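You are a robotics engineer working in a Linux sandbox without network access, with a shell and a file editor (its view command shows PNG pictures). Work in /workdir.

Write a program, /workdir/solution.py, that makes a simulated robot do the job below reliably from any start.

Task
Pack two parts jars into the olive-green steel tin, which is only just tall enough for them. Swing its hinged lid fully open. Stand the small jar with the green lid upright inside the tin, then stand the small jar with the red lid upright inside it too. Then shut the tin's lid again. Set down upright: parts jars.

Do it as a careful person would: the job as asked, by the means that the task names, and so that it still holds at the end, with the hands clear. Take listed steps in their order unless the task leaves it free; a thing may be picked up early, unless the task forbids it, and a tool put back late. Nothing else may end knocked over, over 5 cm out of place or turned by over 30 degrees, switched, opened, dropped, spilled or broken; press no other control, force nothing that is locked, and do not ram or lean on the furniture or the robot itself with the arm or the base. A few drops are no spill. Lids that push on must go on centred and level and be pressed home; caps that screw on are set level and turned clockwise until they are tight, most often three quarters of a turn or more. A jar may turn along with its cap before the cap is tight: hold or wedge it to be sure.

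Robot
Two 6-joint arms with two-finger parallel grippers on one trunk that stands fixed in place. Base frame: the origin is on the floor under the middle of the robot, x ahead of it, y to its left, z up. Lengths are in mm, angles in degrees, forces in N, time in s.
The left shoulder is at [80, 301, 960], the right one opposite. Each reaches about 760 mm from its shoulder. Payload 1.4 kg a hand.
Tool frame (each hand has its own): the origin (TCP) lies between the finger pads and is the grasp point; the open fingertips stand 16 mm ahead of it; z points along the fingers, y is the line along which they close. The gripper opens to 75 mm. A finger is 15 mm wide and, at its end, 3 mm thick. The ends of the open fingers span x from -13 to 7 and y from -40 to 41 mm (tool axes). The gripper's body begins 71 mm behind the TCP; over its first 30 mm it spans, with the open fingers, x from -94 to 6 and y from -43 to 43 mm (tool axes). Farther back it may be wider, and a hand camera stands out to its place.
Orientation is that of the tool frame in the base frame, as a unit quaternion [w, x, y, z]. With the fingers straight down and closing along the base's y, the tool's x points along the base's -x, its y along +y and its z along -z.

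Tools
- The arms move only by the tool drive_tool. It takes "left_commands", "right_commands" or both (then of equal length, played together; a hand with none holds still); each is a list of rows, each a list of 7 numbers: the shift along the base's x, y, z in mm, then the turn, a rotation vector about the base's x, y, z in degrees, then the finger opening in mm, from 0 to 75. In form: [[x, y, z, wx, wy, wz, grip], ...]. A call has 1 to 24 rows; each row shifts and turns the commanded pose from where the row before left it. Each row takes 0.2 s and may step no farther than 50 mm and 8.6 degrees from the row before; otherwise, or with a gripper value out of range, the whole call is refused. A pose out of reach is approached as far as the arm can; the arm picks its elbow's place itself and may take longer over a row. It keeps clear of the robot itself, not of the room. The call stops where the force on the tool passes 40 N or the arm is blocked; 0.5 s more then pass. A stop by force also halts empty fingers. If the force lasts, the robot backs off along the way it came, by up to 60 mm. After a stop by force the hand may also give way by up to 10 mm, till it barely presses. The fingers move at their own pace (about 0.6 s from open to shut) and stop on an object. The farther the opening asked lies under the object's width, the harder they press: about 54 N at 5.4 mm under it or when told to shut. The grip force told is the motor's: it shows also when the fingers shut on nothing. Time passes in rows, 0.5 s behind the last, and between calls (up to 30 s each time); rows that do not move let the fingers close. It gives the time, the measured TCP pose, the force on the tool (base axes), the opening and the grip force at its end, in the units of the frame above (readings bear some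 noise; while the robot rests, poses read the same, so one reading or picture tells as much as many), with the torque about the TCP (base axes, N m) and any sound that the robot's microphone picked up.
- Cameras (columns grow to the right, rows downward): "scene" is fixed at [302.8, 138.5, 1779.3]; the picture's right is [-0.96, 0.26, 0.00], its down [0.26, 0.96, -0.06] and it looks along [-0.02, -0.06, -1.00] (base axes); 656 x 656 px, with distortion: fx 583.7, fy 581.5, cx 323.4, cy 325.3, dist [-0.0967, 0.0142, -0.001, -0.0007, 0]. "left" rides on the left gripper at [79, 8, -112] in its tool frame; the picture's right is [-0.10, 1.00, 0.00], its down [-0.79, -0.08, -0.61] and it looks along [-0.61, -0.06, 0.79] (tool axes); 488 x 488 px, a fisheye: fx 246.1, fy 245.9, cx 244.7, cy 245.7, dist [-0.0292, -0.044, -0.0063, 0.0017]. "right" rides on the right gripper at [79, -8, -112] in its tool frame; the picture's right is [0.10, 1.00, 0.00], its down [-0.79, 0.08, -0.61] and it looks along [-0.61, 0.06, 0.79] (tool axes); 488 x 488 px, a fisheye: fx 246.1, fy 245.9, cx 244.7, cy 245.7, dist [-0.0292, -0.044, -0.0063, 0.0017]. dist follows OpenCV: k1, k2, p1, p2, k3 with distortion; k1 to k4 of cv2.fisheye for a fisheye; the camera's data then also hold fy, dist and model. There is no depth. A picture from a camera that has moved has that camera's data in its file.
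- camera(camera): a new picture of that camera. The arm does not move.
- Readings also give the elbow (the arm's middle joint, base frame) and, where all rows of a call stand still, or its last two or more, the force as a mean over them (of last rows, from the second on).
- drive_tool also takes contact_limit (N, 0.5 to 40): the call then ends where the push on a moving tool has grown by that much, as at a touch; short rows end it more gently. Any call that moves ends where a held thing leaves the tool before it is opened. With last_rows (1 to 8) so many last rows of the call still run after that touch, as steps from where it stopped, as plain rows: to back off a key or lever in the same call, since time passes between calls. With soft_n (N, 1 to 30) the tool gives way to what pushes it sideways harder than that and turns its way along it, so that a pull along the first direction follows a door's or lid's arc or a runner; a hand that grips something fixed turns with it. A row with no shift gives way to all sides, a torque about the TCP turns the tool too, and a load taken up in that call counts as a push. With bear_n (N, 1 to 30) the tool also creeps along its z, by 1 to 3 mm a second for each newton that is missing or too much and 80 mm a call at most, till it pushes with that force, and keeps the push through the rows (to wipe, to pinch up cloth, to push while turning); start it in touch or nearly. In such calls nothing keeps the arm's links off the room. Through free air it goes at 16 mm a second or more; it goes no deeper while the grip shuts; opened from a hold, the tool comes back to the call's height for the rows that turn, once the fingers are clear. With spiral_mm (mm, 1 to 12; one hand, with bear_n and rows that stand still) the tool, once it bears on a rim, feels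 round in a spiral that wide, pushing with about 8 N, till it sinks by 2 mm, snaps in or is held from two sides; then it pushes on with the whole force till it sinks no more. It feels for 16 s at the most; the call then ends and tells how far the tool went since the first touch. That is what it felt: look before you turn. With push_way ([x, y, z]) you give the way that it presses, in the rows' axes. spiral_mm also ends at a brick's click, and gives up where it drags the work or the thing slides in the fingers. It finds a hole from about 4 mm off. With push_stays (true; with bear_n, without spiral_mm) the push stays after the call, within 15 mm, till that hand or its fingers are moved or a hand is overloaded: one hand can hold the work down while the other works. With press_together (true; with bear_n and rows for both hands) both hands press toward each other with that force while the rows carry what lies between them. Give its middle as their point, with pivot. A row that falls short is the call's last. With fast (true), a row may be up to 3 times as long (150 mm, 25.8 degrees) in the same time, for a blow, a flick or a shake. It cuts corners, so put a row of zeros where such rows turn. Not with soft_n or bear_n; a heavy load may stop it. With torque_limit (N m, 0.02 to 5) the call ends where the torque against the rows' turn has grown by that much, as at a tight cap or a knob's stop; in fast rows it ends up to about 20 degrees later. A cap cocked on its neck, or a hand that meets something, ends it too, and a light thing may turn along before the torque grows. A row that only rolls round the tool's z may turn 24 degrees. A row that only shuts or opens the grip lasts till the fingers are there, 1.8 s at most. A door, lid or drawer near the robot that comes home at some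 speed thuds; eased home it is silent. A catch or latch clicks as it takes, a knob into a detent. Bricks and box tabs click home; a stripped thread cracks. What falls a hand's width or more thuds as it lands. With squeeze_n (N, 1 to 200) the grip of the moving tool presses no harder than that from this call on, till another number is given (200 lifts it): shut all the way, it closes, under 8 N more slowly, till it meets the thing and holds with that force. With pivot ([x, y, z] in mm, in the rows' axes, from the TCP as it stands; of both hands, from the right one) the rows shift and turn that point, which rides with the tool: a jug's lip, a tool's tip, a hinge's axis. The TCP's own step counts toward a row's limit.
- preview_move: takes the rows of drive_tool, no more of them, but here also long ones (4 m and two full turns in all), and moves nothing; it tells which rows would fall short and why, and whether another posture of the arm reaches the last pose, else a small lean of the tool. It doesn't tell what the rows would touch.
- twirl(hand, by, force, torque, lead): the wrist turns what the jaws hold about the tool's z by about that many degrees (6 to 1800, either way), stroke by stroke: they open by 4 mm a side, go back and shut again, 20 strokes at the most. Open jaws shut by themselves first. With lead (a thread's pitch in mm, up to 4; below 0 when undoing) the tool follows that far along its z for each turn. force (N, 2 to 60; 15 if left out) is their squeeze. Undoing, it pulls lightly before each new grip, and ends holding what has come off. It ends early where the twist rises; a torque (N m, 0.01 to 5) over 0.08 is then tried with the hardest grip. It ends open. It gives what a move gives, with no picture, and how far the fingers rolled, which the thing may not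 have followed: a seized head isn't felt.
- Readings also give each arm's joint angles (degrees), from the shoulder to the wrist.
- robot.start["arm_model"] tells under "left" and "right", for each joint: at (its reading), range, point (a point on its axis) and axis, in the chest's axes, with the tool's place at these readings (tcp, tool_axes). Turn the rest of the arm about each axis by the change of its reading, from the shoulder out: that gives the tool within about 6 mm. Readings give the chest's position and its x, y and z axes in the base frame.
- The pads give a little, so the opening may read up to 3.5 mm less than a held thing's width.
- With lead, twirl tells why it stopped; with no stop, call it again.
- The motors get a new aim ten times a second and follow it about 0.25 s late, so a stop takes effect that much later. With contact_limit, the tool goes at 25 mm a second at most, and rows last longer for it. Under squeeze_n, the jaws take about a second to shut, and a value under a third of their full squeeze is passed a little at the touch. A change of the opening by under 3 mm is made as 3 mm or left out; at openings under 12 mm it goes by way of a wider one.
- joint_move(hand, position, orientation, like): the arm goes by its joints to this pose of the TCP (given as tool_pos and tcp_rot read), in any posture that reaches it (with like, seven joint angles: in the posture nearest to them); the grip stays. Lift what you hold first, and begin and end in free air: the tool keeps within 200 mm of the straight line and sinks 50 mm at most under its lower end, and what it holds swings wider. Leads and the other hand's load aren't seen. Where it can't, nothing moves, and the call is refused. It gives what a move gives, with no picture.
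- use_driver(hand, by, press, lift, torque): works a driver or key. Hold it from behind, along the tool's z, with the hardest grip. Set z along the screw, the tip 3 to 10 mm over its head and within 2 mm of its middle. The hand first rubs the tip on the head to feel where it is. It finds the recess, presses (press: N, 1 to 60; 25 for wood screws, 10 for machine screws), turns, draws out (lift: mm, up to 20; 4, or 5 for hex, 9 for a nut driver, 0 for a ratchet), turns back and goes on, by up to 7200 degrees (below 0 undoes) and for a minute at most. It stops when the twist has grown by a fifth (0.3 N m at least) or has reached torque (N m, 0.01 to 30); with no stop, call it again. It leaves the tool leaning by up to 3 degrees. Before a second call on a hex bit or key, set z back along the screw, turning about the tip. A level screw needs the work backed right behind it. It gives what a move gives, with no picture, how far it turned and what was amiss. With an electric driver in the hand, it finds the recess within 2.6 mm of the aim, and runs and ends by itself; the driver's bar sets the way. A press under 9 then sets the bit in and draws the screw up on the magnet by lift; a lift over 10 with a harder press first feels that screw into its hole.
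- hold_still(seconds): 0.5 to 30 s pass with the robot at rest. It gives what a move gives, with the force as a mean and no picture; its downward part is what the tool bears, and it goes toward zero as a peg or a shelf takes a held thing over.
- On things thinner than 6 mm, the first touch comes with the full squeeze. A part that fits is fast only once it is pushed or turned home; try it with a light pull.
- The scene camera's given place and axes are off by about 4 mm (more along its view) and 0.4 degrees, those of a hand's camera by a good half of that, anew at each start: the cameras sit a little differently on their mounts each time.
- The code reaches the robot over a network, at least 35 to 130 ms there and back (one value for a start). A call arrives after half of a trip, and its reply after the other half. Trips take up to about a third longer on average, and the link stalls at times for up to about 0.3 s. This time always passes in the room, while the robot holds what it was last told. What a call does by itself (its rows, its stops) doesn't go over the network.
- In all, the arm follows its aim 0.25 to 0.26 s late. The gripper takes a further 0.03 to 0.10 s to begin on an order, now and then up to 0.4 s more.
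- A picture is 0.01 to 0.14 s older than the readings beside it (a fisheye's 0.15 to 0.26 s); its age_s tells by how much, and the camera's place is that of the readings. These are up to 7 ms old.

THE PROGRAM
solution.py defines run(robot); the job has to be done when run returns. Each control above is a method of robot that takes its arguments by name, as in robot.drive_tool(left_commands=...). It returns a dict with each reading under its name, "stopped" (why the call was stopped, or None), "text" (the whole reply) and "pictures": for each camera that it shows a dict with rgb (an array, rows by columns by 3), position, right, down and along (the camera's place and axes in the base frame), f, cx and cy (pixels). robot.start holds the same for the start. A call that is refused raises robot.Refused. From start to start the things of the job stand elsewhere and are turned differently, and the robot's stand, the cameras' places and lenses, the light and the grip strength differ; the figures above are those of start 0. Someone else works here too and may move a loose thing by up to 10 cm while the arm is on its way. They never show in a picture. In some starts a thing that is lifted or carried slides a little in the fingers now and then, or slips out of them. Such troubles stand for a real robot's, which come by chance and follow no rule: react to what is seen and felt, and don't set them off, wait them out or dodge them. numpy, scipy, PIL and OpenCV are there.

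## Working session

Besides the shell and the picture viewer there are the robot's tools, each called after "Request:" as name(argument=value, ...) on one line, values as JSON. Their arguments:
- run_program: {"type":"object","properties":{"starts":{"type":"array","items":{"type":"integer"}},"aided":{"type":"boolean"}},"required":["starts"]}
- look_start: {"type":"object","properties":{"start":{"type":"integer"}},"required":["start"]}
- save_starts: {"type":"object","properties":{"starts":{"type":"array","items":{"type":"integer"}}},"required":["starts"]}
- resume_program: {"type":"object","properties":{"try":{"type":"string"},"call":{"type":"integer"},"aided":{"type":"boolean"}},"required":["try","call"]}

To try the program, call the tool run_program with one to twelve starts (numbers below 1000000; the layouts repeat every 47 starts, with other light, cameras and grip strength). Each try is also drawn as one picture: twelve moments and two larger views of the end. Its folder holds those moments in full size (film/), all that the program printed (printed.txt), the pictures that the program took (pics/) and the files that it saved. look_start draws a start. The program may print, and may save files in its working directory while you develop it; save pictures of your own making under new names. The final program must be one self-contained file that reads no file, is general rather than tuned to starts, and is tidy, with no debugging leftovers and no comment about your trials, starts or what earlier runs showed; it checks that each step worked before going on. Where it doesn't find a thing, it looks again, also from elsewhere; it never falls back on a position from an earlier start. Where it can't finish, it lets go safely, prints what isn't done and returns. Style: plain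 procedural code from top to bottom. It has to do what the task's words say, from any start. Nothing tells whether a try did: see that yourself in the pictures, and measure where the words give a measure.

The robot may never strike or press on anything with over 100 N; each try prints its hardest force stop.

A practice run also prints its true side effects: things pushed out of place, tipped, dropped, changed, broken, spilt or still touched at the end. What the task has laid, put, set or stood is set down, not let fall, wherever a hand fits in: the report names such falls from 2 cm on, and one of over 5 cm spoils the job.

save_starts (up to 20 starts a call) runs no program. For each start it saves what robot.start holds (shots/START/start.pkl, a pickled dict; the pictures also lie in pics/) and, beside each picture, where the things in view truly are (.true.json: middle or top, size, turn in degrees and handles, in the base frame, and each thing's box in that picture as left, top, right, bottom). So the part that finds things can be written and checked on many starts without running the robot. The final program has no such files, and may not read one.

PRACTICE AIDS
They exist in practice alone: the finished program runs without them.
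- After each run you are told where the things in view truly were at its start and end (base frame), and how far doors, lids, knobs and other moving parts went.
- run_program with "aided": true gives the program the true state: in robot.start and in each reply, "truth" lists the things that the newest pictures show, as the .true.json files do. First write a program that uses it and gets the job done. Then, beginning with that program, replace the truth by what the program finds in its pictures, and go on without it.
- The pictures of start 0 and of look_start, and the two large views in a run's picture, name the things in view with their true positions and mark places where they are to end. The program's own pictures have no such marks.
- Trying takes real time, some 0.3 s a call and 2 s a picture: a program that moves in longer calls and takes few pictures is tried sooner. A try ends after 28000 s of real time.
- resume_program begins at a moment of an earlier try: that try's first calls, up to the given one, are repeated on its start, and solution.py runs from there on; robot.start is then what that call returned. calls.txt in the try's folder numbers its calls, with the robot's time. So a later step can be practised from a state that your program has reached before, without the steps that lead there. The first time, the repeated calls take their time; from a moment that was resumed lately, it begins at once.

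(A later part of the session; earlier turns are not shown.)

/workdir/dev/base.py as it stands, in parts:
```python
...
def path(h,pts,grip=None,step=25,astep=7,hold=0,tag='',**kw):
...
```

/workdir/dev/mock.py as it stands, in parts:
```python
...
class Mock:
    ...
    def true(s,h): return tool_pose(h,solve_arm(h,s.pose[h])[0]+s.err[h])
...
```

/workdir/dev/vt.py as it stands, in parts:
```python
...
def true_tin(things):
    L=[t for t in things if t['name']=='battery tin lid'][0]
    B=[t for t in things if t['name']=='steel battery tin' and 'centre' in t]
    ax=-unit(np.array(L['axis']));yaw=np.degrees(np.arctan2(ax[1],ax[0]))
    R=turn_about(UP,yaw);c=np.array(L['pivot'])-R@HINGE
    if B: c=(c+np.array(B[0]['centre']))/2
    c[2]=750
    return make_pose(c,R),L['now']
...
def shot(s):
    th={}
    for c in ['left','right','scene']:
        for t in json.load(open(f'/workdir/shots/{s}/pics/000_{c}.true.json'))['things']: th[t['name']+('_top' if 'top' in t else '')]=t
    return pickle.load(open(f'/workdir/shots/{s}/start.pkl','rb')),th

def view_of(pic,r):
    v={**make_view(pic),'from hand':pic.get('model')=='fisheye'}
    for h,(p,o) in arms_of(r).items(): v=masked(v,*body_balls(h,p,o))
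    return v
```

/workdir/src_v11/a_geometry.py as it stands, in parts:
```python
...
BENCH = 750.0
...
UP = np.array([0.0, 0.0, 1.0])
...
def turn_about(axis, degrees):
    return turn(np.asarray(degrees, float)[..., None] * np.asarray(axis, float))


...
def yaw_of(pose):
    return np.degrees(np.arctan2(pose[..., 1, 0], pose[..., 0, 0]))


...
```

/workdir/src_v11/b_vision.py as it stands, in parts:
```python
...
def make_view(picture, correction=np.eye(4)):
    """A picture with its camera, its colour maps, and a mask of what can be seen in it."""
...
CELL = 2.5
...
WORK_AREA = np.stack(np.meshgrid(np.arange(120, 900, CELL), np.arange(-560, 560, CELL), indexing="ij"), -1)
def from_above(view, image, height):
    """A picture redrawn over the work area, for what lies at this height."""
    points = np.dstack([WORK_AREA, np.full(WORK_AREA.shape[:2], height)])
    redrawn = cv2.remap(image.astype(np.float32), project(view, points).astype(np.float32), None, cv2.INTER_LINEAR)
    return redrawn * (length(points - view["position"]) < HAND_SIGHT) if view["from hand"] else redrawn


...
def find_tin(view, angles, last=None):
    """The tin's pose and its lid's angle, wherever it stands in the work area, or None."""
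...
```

View /workdir/pics/a.png

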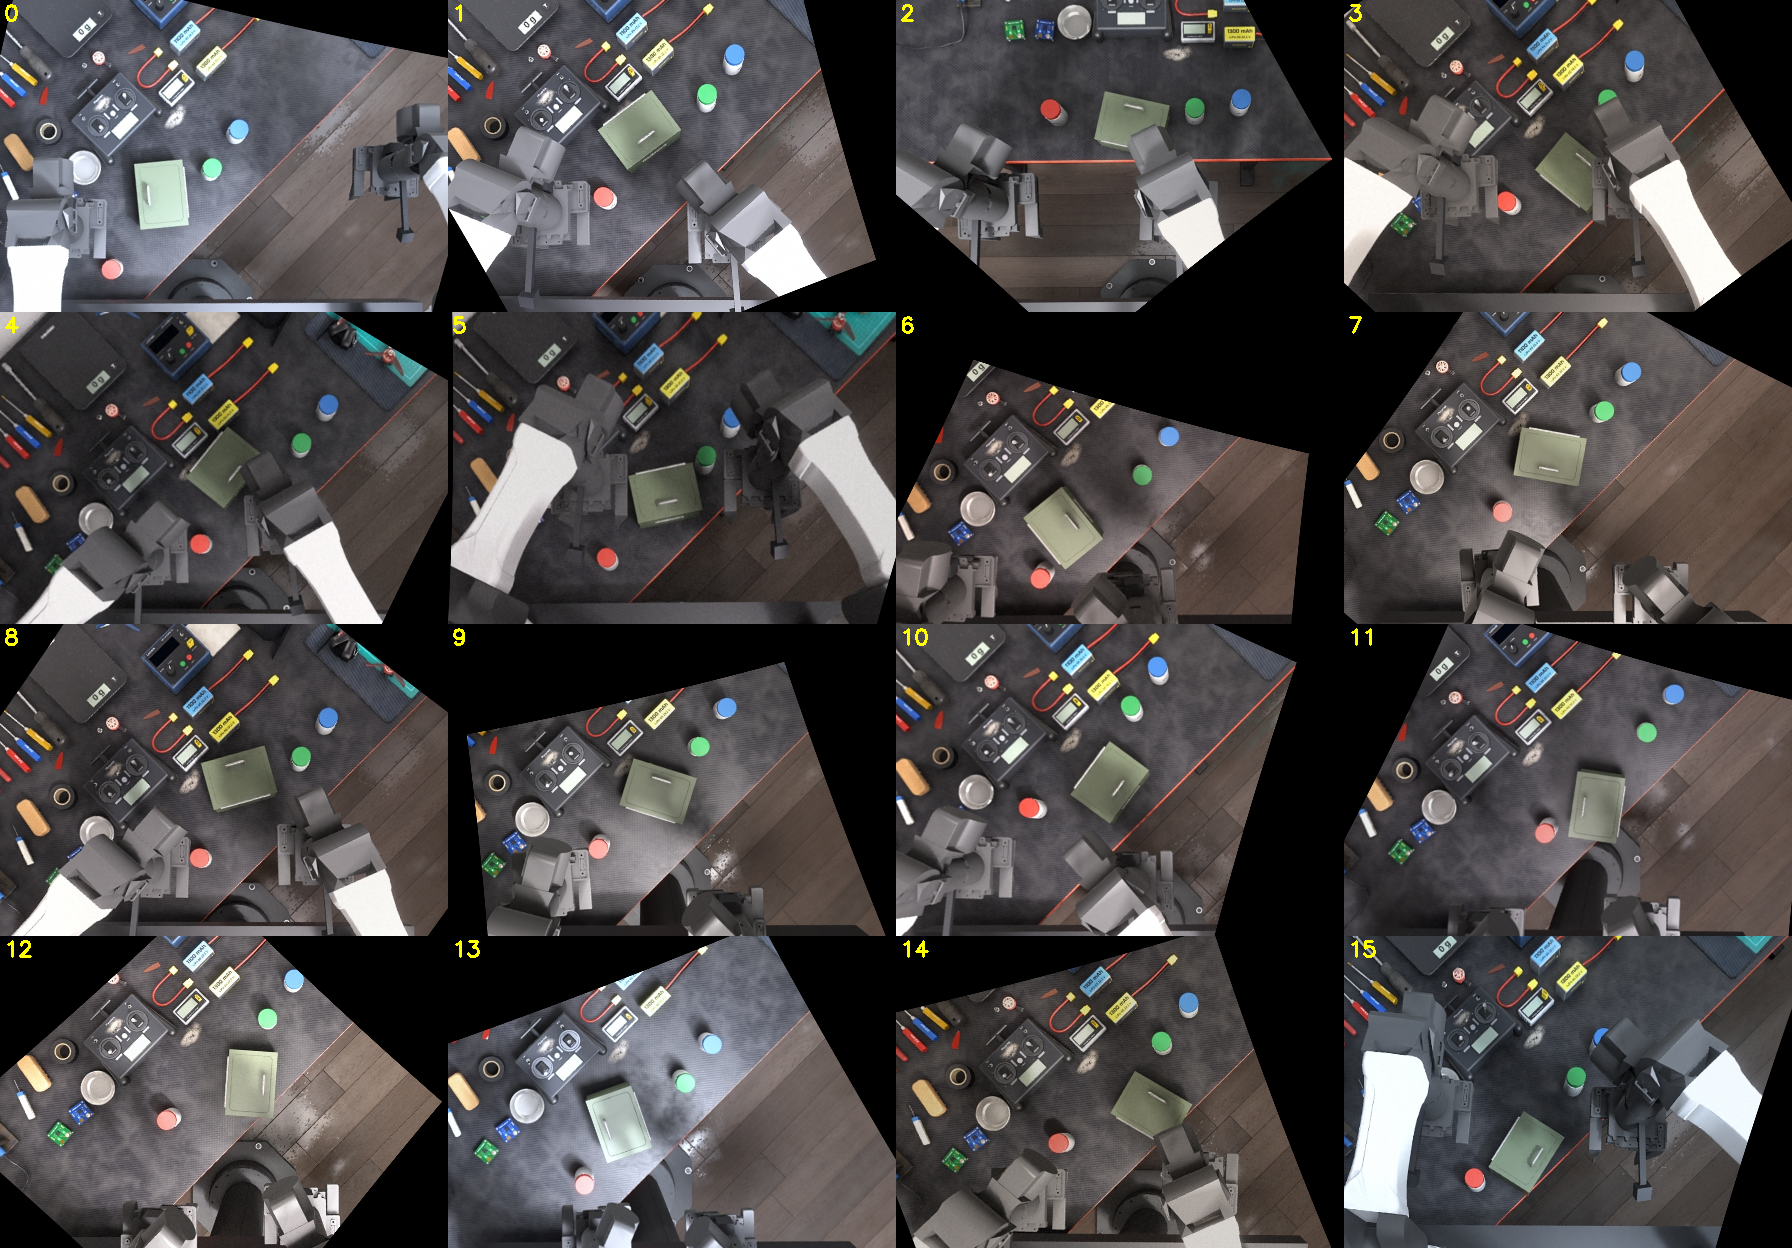

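```bash
cd /workdir
cat > dev/e11.py <<'EOF'
exec(open('/workdir/dev/vt.py').read())
def find_edge(view):
    warm = from_above(view, view["warm"], BENCH)
    seen = from_above(view, view["seen"], BENCH) > 0.99
    best = (0.0, None)
    ticks = np.arange(0, 900, CELL)
    for yaw in np.arange(-90, 90.1, 1.0):
        inward = turn_about(UP, yaw)[:2, 0]
        bins = np.clip((WORK_AREA[seen] @ inward / CELL).astype(int), 0, len(ticks) - 1)
        count = np.bincount(bins, minlength=len(ticks))
        mean = np.bincount(bins, warm[seen], len(ticks)) / (count + 1e-9)
        w=8
        step = np.array([mean[i-w:i].mean() - mean[i:i+w].mean() if count[i-w:i+w].min() > 60 else 0 for i in range(w, len(ticks)-w)])
        sharp = (mean[w-2:-w-2]+mean[w-1:-w-1] - mean[w:-w]-mean[w+1:-w+1])/2
        sc = (step+sharp)*(step!=0)*np.minimum(count[w:-w]/200,1)**.5
        if sc.max() > best[0]:
            best = (sc.max(), yaw, ticks[w + sc.argmax()], step[sc.argmax()], sharp[sc.argmax()], count[w+sc.argmax()])
    return best
for s in range(40):
    st,th=shot(s); pic=st['pictures']['scene']; v=view_of(pic,st)
    rgb=cv2.GaussianBlur(pic['rgb'].astype(np.float32),(0,0),.8)
    v['warm']=((rgb[...,0]-rgb[...,2])/(rgb.sum(2)+25)).clip(-.03,.15)
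    g=th.get('M5 parts jar') or th.get('green jar lid'); n=(turn_about(UP,g['yaw'])@[0,1,0])[:2]
    ref={k:round(float(n@th[k]['centre'][:2])) for k in ('radio controller','parts dish') if k in th}
    t0=time.process_time(); b=find_edge(v); dt=time.process_time()-t0
    tin,_=true_tin(list(th.values()))
    print(s,g['yaw']+90,'found %.3f yaw %.0f d %.0f step %.3f sharp %.3f n %d'%b,{k:x-b[2] for k,x in ref.items()},'tin %.0f jar %.0f'%(n@tin[:2,3]-b[2],n@g['centre'][:2]-b[2]),'%.1fs'%dt)
EOF
python3 dev/e11.py
```

```text
0 45.0 found 0.092 yaw 45 d 250 step 0.044 sharp 0.048 n 264 {'parts dish': np.float64(335.0)} tin 150 jar 110 0.6s
1 45.0 found 0.182 yaw 45 d 255 step 0.092 sharp 0.094 n 192 {'radio controller': np.float64(374.0), 'parts dish': np.float64(330.0)} tin 185 jar 135 0.6s
2 0.0 found 0.198 yaw 1 d 500 step 0.105 sharp 0.093 n 212 {} tin 74 jar 110 0.6s
3 45.0 found 0.159 yaw 45 d 205 step 0.079 sharp 0.079 n 271 {'radio controller': np.float64(374.0), 'parts dish': np.float64(330.0)} tin 94 jar 163 0.6s
4 45.0 found 0.170 yaw 45 d 155 step 0.077 sharp 0.093 n 348 {'radio controller': np.float64(374.0), 'parts dish': np.float64(330.0)} tin 190 jar 105 0.7s
5 45.0 found 0.158 yaw 46 d 198 step 0.096 sharp 0.062 n 235 {'radio controller': np.float64(381.5), 'parts dish': np.float64(337.5)} tin 119 jar 113 0.6s
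6 45.0 found 0.116 yaw 45 d 205 step 0.053 sharp 0.062 n 271 {'radio controller': np.float64(373.0), 'parts dish': np.float64(330.0)} tin 150 jar 105 0.5s
7 45.0 found 0.141 yaw 45 d 260 step 0.080 sharp 0.071 n 176 {'radio controller': np.float64(369.0), 'parts dish': np.float64(325.0)} tin 152 jar 137 0.7s
8 45.0 found 0.151 yaw 45 d 152 step 0.078 sharp 0.082 n 177 {'radio controller': np.float64(376.5), 'parts dish': np.float64(332.5)} tin 174 jar 108 0.6s
9 45.0 found 0.120 yaw 45 d 205 step 0.057 sharp 0.063 n 411 {'radio controller': np.float64(373.0), 'parts dish': np.float64(330.0)} tin 164 jar 168 0.5s
10 45.0 found 0.200 yaw 45 d 252 step 0.091 sharp 0.109 n 422 {'radio controller': np.float64(376.5), 'parts dish': np.float64(332.5)} tin 109 jar 202 0.6s
11 45.0 found 0.098 yaw 44 d 210 step 0.052 sharp 0.046 n 312 {'radio controller': np.float64(369.0), 'parts dish': np.float64(325.0)} tin 58 jar 100 0.7s
12 45.0 found 0.080 yaw 45 d 252 step 0.040 sharp 0.040 n 343 {'parts dish': np.float64(332.5)} tin 74 jar 155 0.6s
13 45.0 found 0.087 yaw 45 d 260 step 0.049 sharp 0.042 n 180 {'radio controller': np.float64(369.0), 'parts dish': np.float64(325.0)} tin 145 jar 100 0.6s
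14 45.0 found 0.105 yaw 44 d 210 step 0.061 sharp 0.044 n 203 {'radio controller': np.float64(369.0), 'parts dish': np.float64(325.0)} tin 58 jar 156 0.6s
15 45.0 found 0.186 yaw 45 d 252 step 0.083 sharp 0.103 n 376 {'parts dish': np.float64(332.5)} tin 63 jar 107 0.5s
16 45.0 found 0.131 yaw 45 d 212 step 0.058 sharp 0.083 n 172 {'radio controller': np.float64(366.5), 'parts dish': np.float64(322.5)} tin 96 jar 98 0.5s
17 45.0 found 0.136 yaw 44 d 210 step 0.068 sharp 0.068 n 202 {'radio controller': np.float64(368.0), 'parts dish': np.float64(325.0)} tin 141 jar 100 0.5s
18 45.0 found 0.116 yaw 45 d 260 step 0.059 sharp 0.058 n 256 {'parts dish': np.float64(325.0)} tin 55 jar 133 0.6s
19 45.0 found 0.159 yaw 45 d 202 step 0.094 sharp 0.072 n 183 {'radio controller': np.float64(375.5), 'parts dish': np.float64(332.5)} tin 98 jar 108 0.6s
20 45.0 found 0.122 yaw 45 d 255 step 0.057 sharp 0.072 n 181 {'parts dish': np.float64(330.0)} tin 111 jar 72 0.5s
21 45.0 found 0.185 yaw 45 d 200 step 0.075 sharp 0.116 n 188 {'radio controller': np.float64(379.0), 'parts dish': np.float64(335.0)} tin 115 jar 110 0.5s
22 45.0 found 0.116 yaw 45 d 202 step 0.073 sharp 0.066 n 140 {'parts dish': np.float64(332.5)} tin 180 jar 108 0.5s
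23 0.0 found 0.046 yaw 77 d 208 step 0.028 sharp 0.017 n 267 {} tin 74 jar 52 0.5s
24 45.0 found 0.136 yaw 45 d 258 step 0.071 sharp 0.064 n 613 {'radio controller': np.float64(371.5), 'parts dish': np.float64(327.5)} tin 62 jar 103 0.5s
25 0.0 found 0.097 yaw 0 d 502 step 0.053 sharp 0.044 n 389 {} tin 84 jar 107 0.6s
26 45.0 found 0.167 yaw 45 d 208 step 0.088 sharp 0.090 n 176 {'radio controller': np.float64(371.5), 'parts dish': np.float64(327.5)} tin 53 jar 32 0.6s
27 45.0 found 0.100 yaw 45 d 155 step 0.039 sharp 0.060 n 387 {'radio controller': np.float64(374.0), 'parts dish': np.float64(330.0)} tin 164 jar 105 0.6s
28 45.0 found 0.162 yaw 45 d 212 step 0.083 sharp 0.079 n 213 {'radio controller': np.float64(365.5), 'parts dish': np.float64(322.5)} tin 126 jar 206 0.6s
29 45.0 found 0.166 yaw 45 d 208 step 0.095 sharp 0.080 n 179 {'parts dish': np.float64(327.5)} tin 195 jar 51 0.7s
30 45.0 found 0.159 yaw 45 d 200 step 0.085 sharp 0.097 n 152 {'radio controller': np.float64(379.0), 'parts dish': np.float64(335.0)} tin 63 jar 40 0.5s
31 45.0 found 0.194 yaw 45 d 155 step 0.092 sharp 0.102 n 531 {'radio controller': np.float64(374.0), 'parts dish': np.float64(330.0)} tin 90 jar 105 0.6s
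32 45.0 found 0.146 yaw 45 d 198 step 0.067 sharp 0.078 n 246 {'radio controller': np.float64(381.5), 'parts dish': np.float64(337.5)} tin 115 jar 113 0.5s
33 45.0 found 0.141 yaw 46 d 202 step 0.068 sharp 0.073 n 230 {'radio controller': np.float64(375.5), 'parts dish': np.float64(332.5)} tin 117 jar 107 0.6s
34 45.0 found 0.117 yaw 45 d 260 step 0.053 sharp 0.070 n 182 {'radio controller': np.float64(369.0), 'parts dish': np.float64(325.0)} tin 164 jar 100 0.6s
35 45.0 found 0.162 yaw 45 d 195 step 0.087 sharp 0.080 n 188 {'radio controller': np.float64(384.0), 'parts dish': np.float64(340.0)} tin 116 jar 115 0.6s
36 45.0 found 0.133 yaw 45 d 198 step 0.065 sharp 0.069 n 290 {'radio controller': np.float64(380.5), 'parts dish': np.float64(337.5)} tin 188 jar 112 0.4s
37 45.0 found 0.178 yaw 45 d 250 step 0.088 sharp 0.100 n 180 {'parts dish': np.float64(335.0)} tin 68 jar 192 0.6s
38 45.0 found 0.211 yaw 45 d 255 step 0.101 sharp 0.128 n 171 {'radio controller': np.float64(374.0), 'parts dish': np.float64(330.0)} tin 155 jar 106 0.5s
39 45.0 found 0.089 yaw 45 d 195 step 0.032 sharp 0.057 n 229 {'radio controller': np.float64(383.0), 'parts dish': np.float64(340.0)} tin 187 jar 115 0.6s
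```

```bash
cd /workdir && cat dev/log.py; grep -n "LOG(" src/*.py | cut -c1-200; cat dev/brief.py; sed -n 1,60p runs/047_start610653/log.txt | cut -c1-200
```

```text
# ---- development logging
import pickle as _pk, time as _tm
np.set_printoptions(precision=1, suppress=True, linewidth=220)
DEV_FIND = False
_S = {'rig': None, 'n': 0, 'f': None}
def _fmt(a):
    if isinstance(a, (float, np.floating)): return f'{a:.2f}'
    if isinstance(a, dict): return '{' + ' '.join(f'{k}:{_fmt(v)}' for k, v in a.items()) + '}'
    if isinstance(a, (tuple, list)): return '(' + ' '.join(_fmt(v) for v in a) + ')'
    return ' '.join(str(a).split())
def LOG(*a):
    if _S['f'] is None: _S['f'] = open('log.txt', 'w')
    t = _S['rig']['reading']['t'] if _S['rig'] else 0
    _S['f'].write(f'{t:6.1f} ' + ' '.join(_fmt(x) for x in a) + '\n'); _S['f'].flush()
_make_rig = make_rig
def make_rig(robot):
    _S['rig'] = _make_rig(robot); return _S['rig']
def _truth(r):
    t = r.get('truth')
    if not t: return
    t = t.get('things', t) if isinstance(t, dict) else t
    out = []
    for x in t:
        n = x['name']
        if n == 'battery tin lid': out.append(f"lid={x.get('now')}")
        elif n in ('steel battery tin', 'green jar lid', 'red jar lid') and 'centre' in x:
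            out.append(f"{n.split()[0]}={x['centre']} yaw {x.get('yaw')}" + (f" tilt {x['tilt']}" if x.get('tilt') else ''))
    LOG('     TRUTH', ' '.join(out))
class _Spy:
    def __init__(self, robot): self.r = robot; self.start = robot.start; self.Refused = robot.Refused; self.calls = 0
    def camera(self, camera):
        r = self.r.camera(camera=camera); _S['n'] += 1; self.calls += 1
        _pk.dump({'pic': r['pictures'][camera], 'cam': camera, 'r': {k: v for k, v in _S['rig']['reading'].items() if k != 'pictures'},
                  'truth': r.get('truth'), 'err': {h: JOINT_ERROR[h].copy() for h in HANDS}}, open(f"snap{_S['n']:03d}.pkl", 'wb'))
        LOG('SNAP', _S['n'], camera, 'call', self.calls); _truth(r)
        return r
    def joint_move(self, **k):
        self.calls += 1; LOG('NOTE', 'joint_move'); return self.r.joint_move(**k)
    def drive_tool(self, **k):
        if FAULT:
            r = _fault(self, k)
            if r is not None: return r
        r = self.r.drive_tool(**k); self.calls += 1
        if 'heard' in r['text']: LOG('HEARD', r['text'][r['text'].index('heard'):][:60])
        return r
FAULT = None
def _fault(spy, k):
    hand = 'left' if 'left_commands' in k else 'right'; rows = k[hand + '_commands']; load = _S['rig']['load'][hand]
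    if 'plan' not in _S:
        rnd = np.random.default_rng(int(abs(spy.start['left_tool_pos'][0] * 10 + spy.start['right_tool_pos'][1] * 70)) + FAULT['seed'])
        _S['plan'] = [str(rnd.choice(FAULT['colours'])), int(rnd.integers(*FAULT['rows']))]; LOG('NOTE', 'fault plan', _S['plan'])
    if load is None or load[0] != _S['plan'][0] or rows[0][6] > 0: return None
    n = _S['plan'][1]; _S['plan'][1] -= len(rows)
    if n >= len(rows): return None
    _S['plan'][0] = None
    rows = [list(x) for x in rows[:n + 3]]
    for x in rows[n:]: x[6] = 62.0
    spy.r.drive_tool(**{hand + '_commands': rows[:24]}); spy.calls += 2
    r = spy.r.drive_tool(**{hand + '_commands': [[0, 0, 0, 0, 0, 0, 62.0]] * 2 + [[0, 0, 0, 0, 0, 0, 0.0]] * 4})
    LOG('NOTE', 'FAULT drop', r[hand + '_tool_pos'], r[hand + '_width'])
    return {**r, 'stopped': 'the held thing left the tool'}
_run = run
def run(robot):
    _run(_Spy(robot)); LOG('END cpu', _tm.process_time())
src/b_vision.py:331:    LOG('locate_tin', matched, seen, (pose - tin)[:3, 3], turn_vector(pose[:3, :3] @ tin[:3, :3].T), angle)
src/b_vision.py:348:        LOG('find_jar', colour, place, score, matched, shown) if DEV_FIND else None
src/b_vision.py:366:                LOG('find_lying', colour, jar[:3, 3], yaw, matched, shown) if DEV_FIND else None
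src/b_vision.py:385:    LOG('locate_jar', colour, matched, seen, (pose - jar)[:3, 3], turn_vector(pose[:3, :3] @ jar[:3, :3].T))
src/c_planning.py:375:    LOG('release', best[0])
src/c_planning.py:411:    LOG('tin place', best[0])
src/d_motion.py:85:            LOG('STOPPED', rig["reading"]["stopped"], rig["reading"]["text"][rig["reading"]["text"].find('out of reach'):][:150])
src/d_motion.py:138:        LOG('NOTE', 'settle missed', miss)
src/d_motion.py:192:        LOG('travel', hand, spread, room[0], room.min(), room[-1], tool_pose(hand, path)[1:, :3, 3].round())
src/d_motion.py:234:    LOG('calibrate', hand, JOINT_ERROR[hand])
src/e_job.py:85:    LOG('survey', missing, tin and (tin[0][:2, 3], yaw_of(tin[0]), tin[1]), {c: j[:3, 3] for c, j in world["jars"].items()}, world["packed"])
src/e_job.py:137:    LOG('pinch', held, width_of(rig, hand), (pose_of(rig, hand) - way[0])[:3, 3])
src/e_job.py:168:    LOG('led', led, width_of(rig, hand), (pose_of(rig, hand) - ending[-1])[:3, 3])
src/e_job.py:212:    LOG('grip', held, width_of(rig, hand), rig["reading"][hand + "_gripper_force"], (pose_of(rig, hand) - grip)[:3, 3])
src/e_job.py:246:    LOG('clings', jar is not None and (jar - held)[:3, 3])
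src/e_job.py:269:    LOG('lowered', lowered, width_of(rig, hand), (pose_of(rig, hand) - release)[:3, 3], rig["reading"][hand + "_force"])
src/e_job.py:341:    LOG('NOTE', 'transfer', colour, hand, transfer[0], stand.__name__, np.degrees(np.arcsin(-release[2, 0])))
# brief.py RUNDIR... : one line of events a run
import sys,re
for d in sys.argv[1:]:
    out=[];last={}
    for l in open(d+'/log.txt'):
        w=l.split();t=w[0];k=w[1]
        if k=='TRUTH':
            for n,v in re.findall(r'(steel|green|red)=\[([^\]]*)\]',l):
                p=[float(x) for x in v.split(',')]
                if n in last and max(abs(a-b) for a,b in zip(p,last[n]))>15 and (n=='steel' or (p[2]<803 and last[n][2]<803) or p[2]<795): out.append(f'<{n} {last[n]}->{p}>'.replace('.0',''))
                last[n]=p
            m=re.search(r'lid=([-0-9.]+)',l)
            if m and abs(float(m[1])-last.get('lid',0))>0.8: out.append('lid='+m[1]);last['lid']=float(m[1])
            m=re.search(r'tilt (\d+)',l)
            if m and int(m[1])>5: out.append('TILT'+m[1])
        elif k=='survey': out.append('S' if w[2]=='()' else 'S!'+l.split('survey')[1].split(')')[0])
        elif k=='SNAP' and w[3]=='scene': out.append('.')
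        elif k in('pinch','led','grip','lowered'): out.append(k[:3]+('' if w[2]=='True' else '!!')+(w[3][:4] if k in('grip','lowered') else '')+'@'+t.split('.')[0])
        elif k=='locate_tin' and (float(w[2])<.75 or float(w[3])<.33): out.append(f'tin?{w[2]}/{w[3]}@{t}')
        elif k=='locate_jar' and float(w[3])<.8: out.append(f'jar?{w[3]}@{t}')
        elif k in('STOPPED','HEARD','NOTE'): out.append('['+' '.join(w[1:])[:70]+']')
        elif k=='END': out.append(f'END {t} cpu {w[3]}')
    print(d.split('/')[-1],' '.join(out))
   0.0 travel left 1.00 79.73 79.73 79.75 [[ 257. 132. 1032.] [ 308. 278. 1025.] [ 270. 426. 1018.] [ 260. 440. 1017.]]
   4.8 travel right 1.00 79.32 79.32 79.75 [[ 265. -116. 1013.] [ 317. -274. 1016.] [ 271. -426. 1017.] [ 260. -440. 1017.]]
   9.6 SNAP 1 scene call 3
   9.6 survey () ([507.3 63.2] 133.60 1.88) {green:[ 544.6 -177.9 808. ] red:[304.3 64.8 808. ] blue:[ 636.8 -242.2 808. ]} ()
   9.6 tin place 2.05
   9.6 travel left 1.00 79.74 53.55 55.50 [[ 278. 438. 1018.] [ 439. 337. 985.] [ 513. 121. 909.] [ 512. 93. 899.]]
  18.1 SNAP 2 left call 6
  18.1 locate_tin 0.96 0.88 [-2.1 -1.8 -0.7] [ 1.1 1.6 -0.8] 0.83
  18.1 calibrate left [ 0.2 -0. -0.1 -1. 0. -0.6]
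  23.8 SNAP 3 left call 12
  23.8 locate_tin 0.94 0.84 [1. 0.5 0.4] [-0.5 0.2 0.1] 0.64
  29.5 pinch True 5.90 [ 1.7 -0.5 0.3]
  38.2 SNAP 4 left call 19
  38.2 locate_tin 0.98 0.80 [-4.4 -4.7 0.9] [-1.1 -0.3 -0.2] 85.12
  43.0 led True 5.90 [ 1.9 1.5 -0.5]
  47.3 SNAP 5 left call 24
  47.3 locate_tin 0.96 0.95 [-2.7 -3.2 -2.6] [-0.2 0.5 -0.2] 97.54
  47.3 travel left 1.00 20.25 20.25 79.75 [[ 388. -20. 996.] [ 503. 203. 1016.] [ 393. 395. 981.] [ 260. 440. 1017.]]
  55.2 SNAP 6 scene call 27
  55.2 survey () ([505.5 59.6] 132.82 97.07) {green:[ 544.6 -178. 808. ] red:[304.8 64.7 808. ] blue:[ 636.8 -242.2 808. ]} ()
  55.2 NOTE transfer green left 1.57 stand_in_tin 55.00
  55.2 travel left 1.00 79.75 20.16 20.16 [[ 280. 400. 1025.] [ 487. 216. 1044.] [ 434. -181. 955.] [ 502. -142. 833.]]
  65.5 SNAP 7 left call 31
  65.5 locate_jar green 1.00 1.00 [ 5.8 -3.1 6.6] [-0.2 0.1 -0. ]
  71.6 SNAP 8 left call 37
  71.6 locate_jar green 1.00 1.00 [ 3.3 -2.7 0.5] [-0.3 0.1 0. ]
  81.8 grip True 44.60 33.90 [ 0.7 0.6 -1.3]
  83.5 travel left 1.00 23.42 19.28 19.28 [[ 532. -177. 947.] [ 554. -136. 980.] [ 556. 30. 972.] [ 530. 34. 878.]]
  88.7 SNAP 9 left call 47
  88.7 locate_jar green 1.00 1.00 [ 0.6 -1.2 -0.7] [1.3 1.7 0. ]
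  88.7 locate_tin 1.00 0.21 [ 5.5 -7.2 2. ] [-0.8 0.4 -0.4] 96.69
  88.7 travel left 1.00 14.49 14.49 79.75 [[ 558. 100. 956.] [ 530. 259. 1047.] [ 475. 412. 1092.] [ 417. 474. 1080.]]
  94.1 SNAP 10 scene call 49
  94.1 survey () ([505.4 59.7] 132.73 97.27) {red:[304.5 64.8 808. ] blue:[ 636.7 -242.2 808. ]} ()
  94.1 release 1.01
  94.1 travel left 1.00 79.74 18.00 18.00 [[ 430. 458. 1095.] [ 507. 275. 1041.] [ 558. 139. 979.] [ 526. 29. 877.]]
 101.3 SNAP 11 left call 52
 101.3 locate_jar green 1.00 1.00 [ 0.1 -1.9 0.4] [-0.2 -0.9 0. ]
 101.3 locate_tin 0.96 0.42 [ 3. -7. 2.2] [-0.6 0.4 -0.7] 96.48
 101.3 calibrate left [ 0.3 -0. 0.1 -1. 0.4 -0.5]
 101.3 release 1.19
 110.6 lowered True 43.90 [0.6 1.4 6.8] (-3.40 0.50 5.90)
 115.2 SNAP 12 left call 63
 115.2 locate_jar green 0.45 1.00 [-2.4 -1.5 -7.1] [ 0.2 -0.9 0.2]
 115.2 clings False
 118.2 SNAP 13 left call 66
 118.2 locate_jar green 1.00 1.00 [-1.2 2.9 -4. ] [-1.2 0.3 0. ]
 118.2 travel left 1.00 18.09 18.09 79.75 [[ 535. 59. 883.] [ 471. 305. 957.] [ 284. 435. 1012.] [ 260. 440. 1017.]]
 124.6 SNAP 14 scene call 69
 124.6 survey () ([505.2 59.6] 132.71 97.86) {green:[525.3 28.1 808. ] red:[304.7 64.8 808. ] blue:[ 636.8 -242.1 808. ]} (green)
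 124.6 NOTE transfer red left 0.09 stand_in_tin 15.00
 124.6 travel left 1.00 79.73 27.90 28.00 [[ 291. 424. 1032.] [ 346. 306. 947.] [ 313. 91. 895.] [ 321. 78. 861.]]
 134.0 SNAP 15 left call 73
 134.0 locate_jar red 1.00 1.00 [-0.2 -3.2 1.1] [-0.4 0.9 -0. ]
 137.6 SNAP 16 left call 77
 137.6 locate_jar red 1.00 1.00 [-0.1 -1. -0.5] [-0.3 0.8 -0. ]
 146.5 grip True 44.90 33.40 [-0.2 1.2 -1.6]
 148.3 travel left 1.00 21.74 19.52 19.52 [[ 288. 67. 933.] [ 386. 126. 1008.] [ 460. 135. 982.] [ 487. 91. 880.]]
 155.6 SNAP 17 left call 88
 155.6 locate_jar red 1.00 1.00 [-1. -2.6 -1.6] [-0.7 0.3 -0. ]
```

```bash
cd /workdir && cat > dev/drag.py <<'EOF'
# drag.py RUNDIRS: how far opening / closing dragged the tin (tin frame)
import sys,re,numpy as np
O=[];C=[]
for d in sys.argv[1:]:
    try: L=open(d+'/log.txt').read().split('\n')
    except: continue
    prev=None
    for l in L:
        m=re.search(r'survey \(.*?\) \(\[\s*([-0-9.]+)\s+([-0-9.]+)\s*\] ([-0-9.]+) ([-0-9.]+)\)',l)
        if not m: continue
        x,y,yaw,a=map(float,m.groups())
        if prev:
            c,s=np.cos(np.radians(prev[2])),np.sin(np.radians(prev[2]));dx,dy=x-prev[0],y-prev[1]
            v=(c*dx+s*dy,-s*dx+c*dy,(yaw-prev[2]+180)%360-180)
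            if prev[3]<10 and a>60: O.append((*v,d))
            if prev[3]>60 and a<10: C.append((*v,d))
        prev=(x,y,yaw,a)
for n,V in (('open',O),('close',C)):
    A=np.array([v[:3] for v in V]); print(n,len(A),'mean',A.mean(0).round(1),'sd',A.std(0).round(1),'min',A.min(0).round(),'max',A.max(0).round())
    for v in sorted(V,key=lambda v:-np.hypot(v[0],v[1]))[:10]: print('   %.0f %.0f %.0f %s'%v)
EOF
python3 dev/drag.py runs/0{28,29,3,4}*_start*; sed -n 1,40p runs/048_start11023/calls.txt >/dev/null; python3 - <<'EOF'
exec(open('/workdir/dev/vt.py').read())
import os
for run in ('048_start501586','048_start11023'):
    for f in sorted(glob.glob(f'/workdir/runs/{run}/pics/*scene.json'))[:5]:
        p=json.load(open(f)); p['rgb']=cv2.imread(f[:-4]+'png')[...,::-1]
        v={**make_view(p),'from hand':False}; t=find_tin(v,(0.,100.))
        print(run,os.path.basename(f),t and (t[0][:2,3],yaw_of(t[0]),t[1]))
EOF
```

```text
open 66 mean [1.8 5.1 0.9] sd [5.3 3.9 3.1] min [-4. -0. -8.] max [20. 16. 11.]
   19 14 11 runs/047_start239193
   17 16 9 runs/034_start783453
   16 15 7 runs/046_start948141
   20 10 9 runs/033_start783453
   11 15 9 runs/032_start750689
   14 3 4 runs/033_start738374
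   -3 13 -8 runs/034_start170438
   12 3 5 runs/039_start738374
   8 9 -2 runs/028_start177934
   1 11 1 runs/028_start68314
close 63 mean [-0.5  0.9 -0.3] sd [1.3 1.3 0.7] min [-4. -2. -2.] max [2. 5. 1.]
   -4 2 -2 runs/047_start239193
   -0 5 -2 runs/040_start955812
   -1 5 0 runs/032_start68314
   -3 3 -0 runs/033_start783453
   -0 4 1 runs/046_start432063
   -3 1 -1 runs/028_start78571
   -3 0 -1 runs/028_start332673
   -3 2 -1 runs/034_start414230
   -3 1 -2 runs/039_start738374
   -1 3 0 runs/042_start560596
048_start501586 000_scene.json (array([569.9, -39.9]), np.float64(77.0912514289276), np.float64(0.8716985038426949))
048_start501586 004_scene.json (array([569.9, -39.9]), np.float64(77.23969248066359), np.float64(0.7349041433395385))
048_start501586 008_scene.json (array([569.8, -40. ]), np.float64(77.10402119068264), np.float64(0.7494765976466481))
048_start501586 048_scene.json (array([531.3, -40.6]), np.float64(90.46086988259276), np.float64(-0.47014144062422086))
048_start501586 052_scene.json (array([531.3, -40.5]), np.float64(90.38771250460994), np.float64(-0.5845967564616728))
048_start11023 000_scene.json (array([589.7,  41. ]), np.float64(58.17804079962523), np.float64(0.3757660664563944))
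048_start11023 004_scene.json (array([589.7,  41. ]), np.float64(58.18514659921075), np.float64(0.3125390036432528))
048_start11023 045_scene.json (array([551.8,  42. ]), np.float64(72.58198211584511), np.float64(-0.05577781669894885))
048_start11023 084_scene.json (array([518.9,  43.8]), np.float64(87.36901549999756), np.float64(-0.028182321845810897))
048_start11023 113_scene.json None
```

```bash
cd /workdir && cat > dev/e12.py <<'EOF'
exec(open('/workdir/dev/vt.py').read())
out={}
for s in (1,3,4,8,10,38):
    st,th=shot(s); T=[]
    for c in ['left','right','scene']: T+=json.load(open(f'/workdir/shots/{s}/pics/000_{c}.true.json'))['things']
    R=turn_about(UP,-45)[:2,:2]; ref=np.array(th['parts dish']['centre'][:2])@R-[0,330]
    for t in T:
        if 'size' in t and 'centre' in t and len(t['size'])==3 and 'jar' not in t['name'] and 'tin' not in t['name']:
            c=np.array([[a*t['size'][0]/2,b*t['size'][1]/2] for a in(-1,1) for b in(-1,1)])@turn_about(UP,t['yaw'])[:2,:2].T+t['centre'][:2]
            c=c@R-ref
            out[t['name']+str(int(round(c[:,0].mean()/20)))]=(c[:,1].min(),c[:,0].min(),c[:,0].max(),t['foot_top_z'][1])
    tin,_=true_tin(T); print(s,'tin',tin[:2,3]@R-ref)
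for k,v in sorted(out.items(),key=lambda kv:kv[1][0])[:22]: print(k,np.array(v))
EOF
python3 dev/e12.py; grep -n "def plan_tin_place" -A24 src/c_planning.py | head -5; cat dev/mock.py | head -150
```

```text
1 tin [240.3 184.8]
3 tin [236.2  94. ]
4 tin [312.7 189.9]
8 tin [337.1 171. ]
10 tin [248.7 106.6]
38 tin [132.2 155.2]
radio controller7 [283.3  42.4 240.4 798. ]
battery checker15 [286.2 259.2 343.2 782. ]
parts dish0 [289. -42.  42. 774.]
circuit board-4 [ 294.1 -103.8  -51.8  762. ]
circuit board-8 [ 294.8 -178.  -127.5  762. ]
solder wire tube-8 [ 393.4 -181.2 -129.9  768. ]
nail brush-4 [ 415.2 -108.7  -56.8  784. ]
392:def plan_tin_place(world):
393-    """Where the shut tin should stand so that everything is within reach; it is left alone if that will do."""
394-    best = (job_cost(world), world["tin"])
395-    shifts = [(0.0, 0.0)] + [(d * np.cos(a), d * np.sin(a)) for d in (20, 40) for a in np.radians(range(0, 360, 45))]
396-    places = [(1.2 + 0.5 * (np.hypot(x, y) / 40) ** 2 + 0.6 * (yaw / 40) ** 2,
# mock.py FIRST LAST MODE : kinematic robot + truth-based perception; MODE none|move|drop|both
import sys,traceback,io,contextlib as cl
exec(open('/workdir/dev/vt.py').read())
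VERB=len(sys.argv)>4
def LOG(*a):
    if VERB and a[0] not in('travel',): print('   ',round(M.t,1),*[np.round(x,1) if isinstance(x,(float,np.ndarray)) else x for x in a],file=sys.stderr)
DEV_FIND=False
for _n in ('c_planning','d_motion','e_job'): exec(open(f'/workdir/src/{_n}.py').read())
class Mock:
    class Refused(Exception): pass
    def __init__(s,seed,mode):
        s.rnd=np.random.default_rng(seed); s.t=0.; s.events=[]; s.calls=0; s.mode=mode
        st,th=shot(seed%40); s.tin,s.angle=true_tin(list(th.values())); s.angle=0.; s.home=s.tin.copy()
        s.jars={}
        for c,n in (('green','M5 parts jar'),('red','M3 parts jar'),('blue','M2 parts jar')):
            t=th.get(n) or th.get(c+' jar lid')
            if t: s.jars[c]=make_pose([*t['centre'][:2],808])
        s.others=[np.array(t['centre'][:2]) for n,t in th.items() if 'centre' in t and not any(k in n for k in('jar','tin'))]
        s.aim={h:rpose(st,h) for h in HANDS}; s.pose={h:tool_pose(h,solve_arm(h,s.aim[h])[0]) for h in HANDS}
        s.width={h:75. for h in HANDS}; s.hold={h:None for h in HANDS}
        s.start={**s.reading(),'pictures':st['pictures']}
        s.move_at=s.rnd.integers(1,9) if mode in('move','both') else -1   # n-th long approach
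        s.drop=[str(s.rnd.choice(['green','red'])),int(s.rnd.integers(3,70))] if mode in('drop','both') else [None,0]
        s.err={h:s.rnd.normal(0,[.7,.4,.3,1.7,1.7,2.2]) for h in HANDS}; s.grips=s.pinches=0; s.worst=99; s.maxangle=0; s.order=[]
    def reading(s,stopped=None,text=''):
        r={'t':s.t,'stopped':stopped,'text':text}
        for h in HANDS:
            x,y,z,w=Rotation.from_matrix(s.pose[h][:3,:3]).as_quat()
            r.update({h+'_tool_pos':list(s.pose[h][:3,3]),h+'_tcp_rot':[w,x,y,z],h+'_width':s.width[h],h+'_gripper_force':0.,h+'_force':[0,0,0],h+'_joint angles':[0]*7})
        return r
    def true(s,h): return tool_pose(h,solve_arm(h,s.pose[h])[0]+s.err[h])
    def world(s): return {'tin':s.tin,'angle':s.angle,'jars':s.jars}
    def set_tin(s,tin): w=with_tin(s.world(),tin); s.tin=tin; s.jars=w['jars']
    def disturb(s,hand,goal):
        c=[(np.linalg.norm(goal[:2]-s.tin[:2,3])-30,'tin')]+[(np.linalg.norm(goal[:2]-j[:2,3]),k) for k,j in s.jars.items() if k!='blue' and not is_inside(s.world(),j)]
        d,k=min(c)
        if d>130: return False
        for _ in range(50):
            a=s.rnd.uniform(0,6.28); v=s.rnd.uniform(30,100)*np.array([np.cos(a),np.sin(a),0]); R=turn_about(UP,s.rnd.uniform(-15,15))
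            old=s.tin if k=='tin' else s.jars[k]; new=make_pose(old[:3,3]+v,R@old[:3,:3])
            if any(np.linalg.norm(new[:2,3]-o)<(140 if k=='tin' else 70) for o in s.others): continue
            if min(np.linalg.norm(new[:2,3]-ARM_BASE[h][:2]) for h in HANDS)>620 or new[0,3]<280: continue
            if k=='tin':
                if any(gaps(*jar_balls(j),[(*b,False) for b in tin_boxes(new,100.)])<8 for j in s.jars.values() if not is_inside(s.world(),j)): continue
                s.home=new@np.linalg.inv(s.tin)@s.home; s.set_tin(new)
            else:
                if gaps(*jar_balls(new),obstacles_in({**s.world(),'angle':100.},without=k))<8: continue
                s.jars[k]=new
            s.events.append(f'move {k} {v[:2].round()} @{s.t:.0f} lid{s.angle:.0f}'); return True
        return False
    def land(s,c,jar,dropped):
        m=middle_of(jar); ins=is_inside(s.world(),jar); h=m[2]-29-750
        if ins:
            l=into(s.tin,m); l[:2]=np.clip(l[:2],-TIN_HALF[:2]+25,TIN_HALF[:2]-25); m=apply(s.tin,[l])[0]
        elif dropped:
            for _ in range(200):
                if gaps(*jar_balls(lying_jar(m[:2],0)),obstacles_in(s.world()))>8: break
                m=m+4*unit((m-s.tin[:3,3])*[1,1,0])+s.rnd.normal(0,2,3)
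        up=is_upright(jar) and (h<25 or ins or s.rnd.random()<.5)
        s.jars[c]=make_pose([*m[:2],808+2*ins]) if up else lying_jar(m[:2],s.rnd.uniform(0,360) if is_upright(jar) else np.degrees(np.arctan2(jar[1,2],jar[0,2])))
        if dropped or h>20: s.events.append(f'{"drop" if dropped else "LETFALL"} {c} h{h:.0f} {"in" if ins else "out"} {"up" if up else "lying"} @{s.t:.0f}')
        if ins and up and not dropped: s.order.append((c,round(s.angle)))
    def follow_bar(s,hand):
        p=apply(s.true(hand),[BAR_IN_HAND])[0]; A=np.arange(0,100.1,.5)
        d=np.linalg.norm(np.array([bar_place(s.tin,a) for a in A])-p,axis=1)
        if s.hold[hand][1] is None and np.linalg.norm(p-s.hold[hand][2])>7: s.hold[hand][1]='swing' if s.angle>3 or p[2]-s.hold[hand][2][2]>3.5 else 'slide'
        if s.hold[hand][1]=='slide':
            y=s.true(hand)[:3,1]*[1,1,0]; y=unit(y)*np.sign(y@s.tin[:3,1]); t=make_pose([0,0,750],np.array([np.cross(y,UP),y,UP]).T)
            s.set_tin(shifted(t,(p-bar_place(t,0.))*[1,1,0]))
        elif s.hold[hand][1]=='swing': s.angle=A[d.argmin()]; s.maxangle=max(s.maxangle,s.angle)
    def drive_tool(s,left_commands=None,right_commands=None,**k):
        hand='left' if left_commands else 'right'; rows=np.array(left_commands or right_commands); s.calls+=1
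        assert np.isfinite(rows).all() and 1<=len(rows)<=24
        if np.linalg.norm(rows[:,:3],axis=1).max()>50 or np.linalg.norm(rows[:,3:6],axis=1).max()>8.6: s.events.append('REFUSED'); raise s.Refused()
        if np.linalg.norm(rows[:,:3].sum(0))>150 and s.move_at>0 and s.aim[hand][2,3]+rows[:,2].sum()<990:
            s.move_at-=1
            if s.move_at==0 and not s.disturb(hand,s.aim[hand][:3,3]+rows[:,:3].sum(0)): s.move_at=1
        for r in rows:
            s.t+=.2; s.aim[hand]=make_pose(s.aim[hand][:3,3]+r[:3],turn(r[3:6])@s.aim[hand][:3,:3])
            j=solve_arm(hand,s.aim[hand])[0]; jn=solve_arm(hand,s.pose[hand])[0]
            j=jn+np.sign(j-jn)*np.maximum(np.abs(j-jn)-JOINT_LAG*.9,0)
            s.pose[hand]=tool_pose(hand,np.clip(j,-JOINT_LIMITS-2,JOINT_LIMITS+2)); P=s.true(hand); H=s.hold[hand]
            if H is None and r[6]==0 and s.width[hand]>0:
                if np.linalg.norm((into(P,bar_place(s.tin,s.angle))-BAR_IN_HAND))<10: s.hold[hand]=['bar',None,apply(P,[BAR_IN_HAND])[0]]; s.width[hand]=5.8; s.pinches+=1
                else:
                    s.width[hand]=0.
                    for c,jar in list(s.jars.items()):
                        l=into(jar,apply(P,[JAR_IN_HAND])[0])
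                        if np.hypot(*l[:2])<14 and -50<l[2]<2: s.hold[hand]=[c,make_pose(s.rnd.normal(0,1,3),turn(s.rnd.normal(0,[.7,2,0])))@np.linalg.inv(P)@s.jars.pop(c)]; s.grips+=1; s.width[hand]=44.5
            elif r[6]>0:
                if H and H[0]!='bar': s.land(H[0],P@H[1],False)
                if H and H[0]=='bar' and s.angle<70: s.angle=0.
                if H and H[0]=='bar' and s.angle>90: s.angle=min(s.angle,s.rnd.uniform(96.5,100)); s.set_tin(s.tin@make_pose([s.rnd.normal(0,2),s.rnd.uniform(1,11),0],turn_about(UP,s.rnd.normal(0,2))))
                s.hold[hand]=None; s.width[hand]=r[6]
            H=s.hold[hand]
            if H and H[0]=='bar': s.follow_bar(hand)
            else:
                c,rad=body_balls(hand,P,s.width[hand])
                if H: jc,jr=jar_balls(P@H[1]); c,rad=np.vstack([c,jc]),np.append(rad,jr)
                g=float(gaps(c,rad,obstacles_in(s.world(),hollow=True,handle=False)))
                if g<-4 and g<s.worst-3: s.events.append(f'HIT {g:.0f} @{s.t:.0f}')
                s.worst=min(s.worst,g)
            if H and H[0]==s.drop[0]:
                s.drop[1]-=1
                if s.drop[1]<0: s.drop[0]=None; s.hold[hand]=None; s.width[hand]=0.; s.land(H[0],P@H[1],True); return s.reading('the held thing left the tool')
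        s.t+=.5
        return s.reading()
    def joint_move(s,hand,position,orientation,like): s.aim[hand]=s.pose[hand].copy(); s.t+=.7; return s.reading()
def noisy(p,a,b): return make_pose(p[:3,3]+M.rnd.normal(0,a,3)*[1,1,0],turn_about(UP,M.rnd.normal(0,b))@p[:3,:3])
def look(rig,camera):
    LOG('look',camera); v={'from hand':camera in HANDS,'cam':camera,'C':pose_of(rig,camera)@np.linalg.inv(M.true(camera)) if camera in HANDS else np.eye(4)}; return {**v,'bare':v}
def masked(v,*a): return v
def find_tin(view,angles,last=None): return (noisy(M.tin,2,.5),M.angle+M.rnd.normal(0,.7)) if min(abs(M.angle-a) for a in angles)<16 else None
def find_jar(view,c):
    j=M.jars.get(c)
    return None if j is None or (is_inside(M.world(),j) and M.angle<50) or (c=='blue' and not is_upright(j)) else noisy(j,2,0)
def locate_tin(view,tin,angles,slack,either_way=False):
    T=view['C']@M.tin; ok=np.abs((T-tin)[:2,3]).max()<40 and turn_between(T,tin)<14 and min(abs(M.angle-a) for a in angles)<8
    LOG('locate_tin',ok,(M.tin-tin)[:2,3],M.angle); return (noisy(T,.7,.3),M.angle+M.rnd.normal(0,.3)) if ok else None
def locate_jar(view,c,jar,span,*a,**k):
    H=M.hold[view['cam']]; j=M.true(view['cam'])@H[1] if H and H[0]==c else M.jars.get(c); j=None if j is None else view['C']@j
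    ok=j is not None and np.abs((j-jar)[:3,3]).max()<span+8 and j[:3,2]@jar[:3,2]>.93
    LOG('locate_jar',ok)
    if not ok: return None
    ax=np.cross(jar[:3,2],j[:3,2]); return noisy(make_pose(j[:3,3],turn(np.degrees(ax))@jar[:3,:3]),.5,0)
for seed in (eval(sys.argv[1]) if sys.argv[2]=='-' else range(int(sys.argv[1]),int(sys.argv[2]))):
    for h in HANDS: JOINT_ERROR[h]=np.zeros(6); FAILED_POSES[h]=[]
    try: M=Mock(seed,sys.argv[3])
    except IndexError: continue
    if 'green' not in M.jars or 'red' not in M.jars: continue
    out=io.StringIO(); t0=time.process_time()
    try:
        with cl.redirect_stdout(out): run(M)
    except Exception: out.write('CRASH '+traceback.format_exc()[-600:])
    w=M.world(); good=all(c in M.jars and stands_in_tin(w,M.jars[c]) for c in('green','red')) and M.angle<2 and np.linalg.norm((M.tin-M.home)[:2,3])<45 and turn_between(M.tin,M.home)<28
    print(seed,seed%40,'ok ' if good else 'BAD',f't{M.t:.0f} cpu{time.process_time()-t0:.0f} p{M.pinches} g{M.grips}','; '.join(M.events),'' if [c for c,_ in M.order]==['green','red'] else M.order,'' if out.getvalue().startswith('Done') and good else out.getvalue().strip(),flush=True)
```

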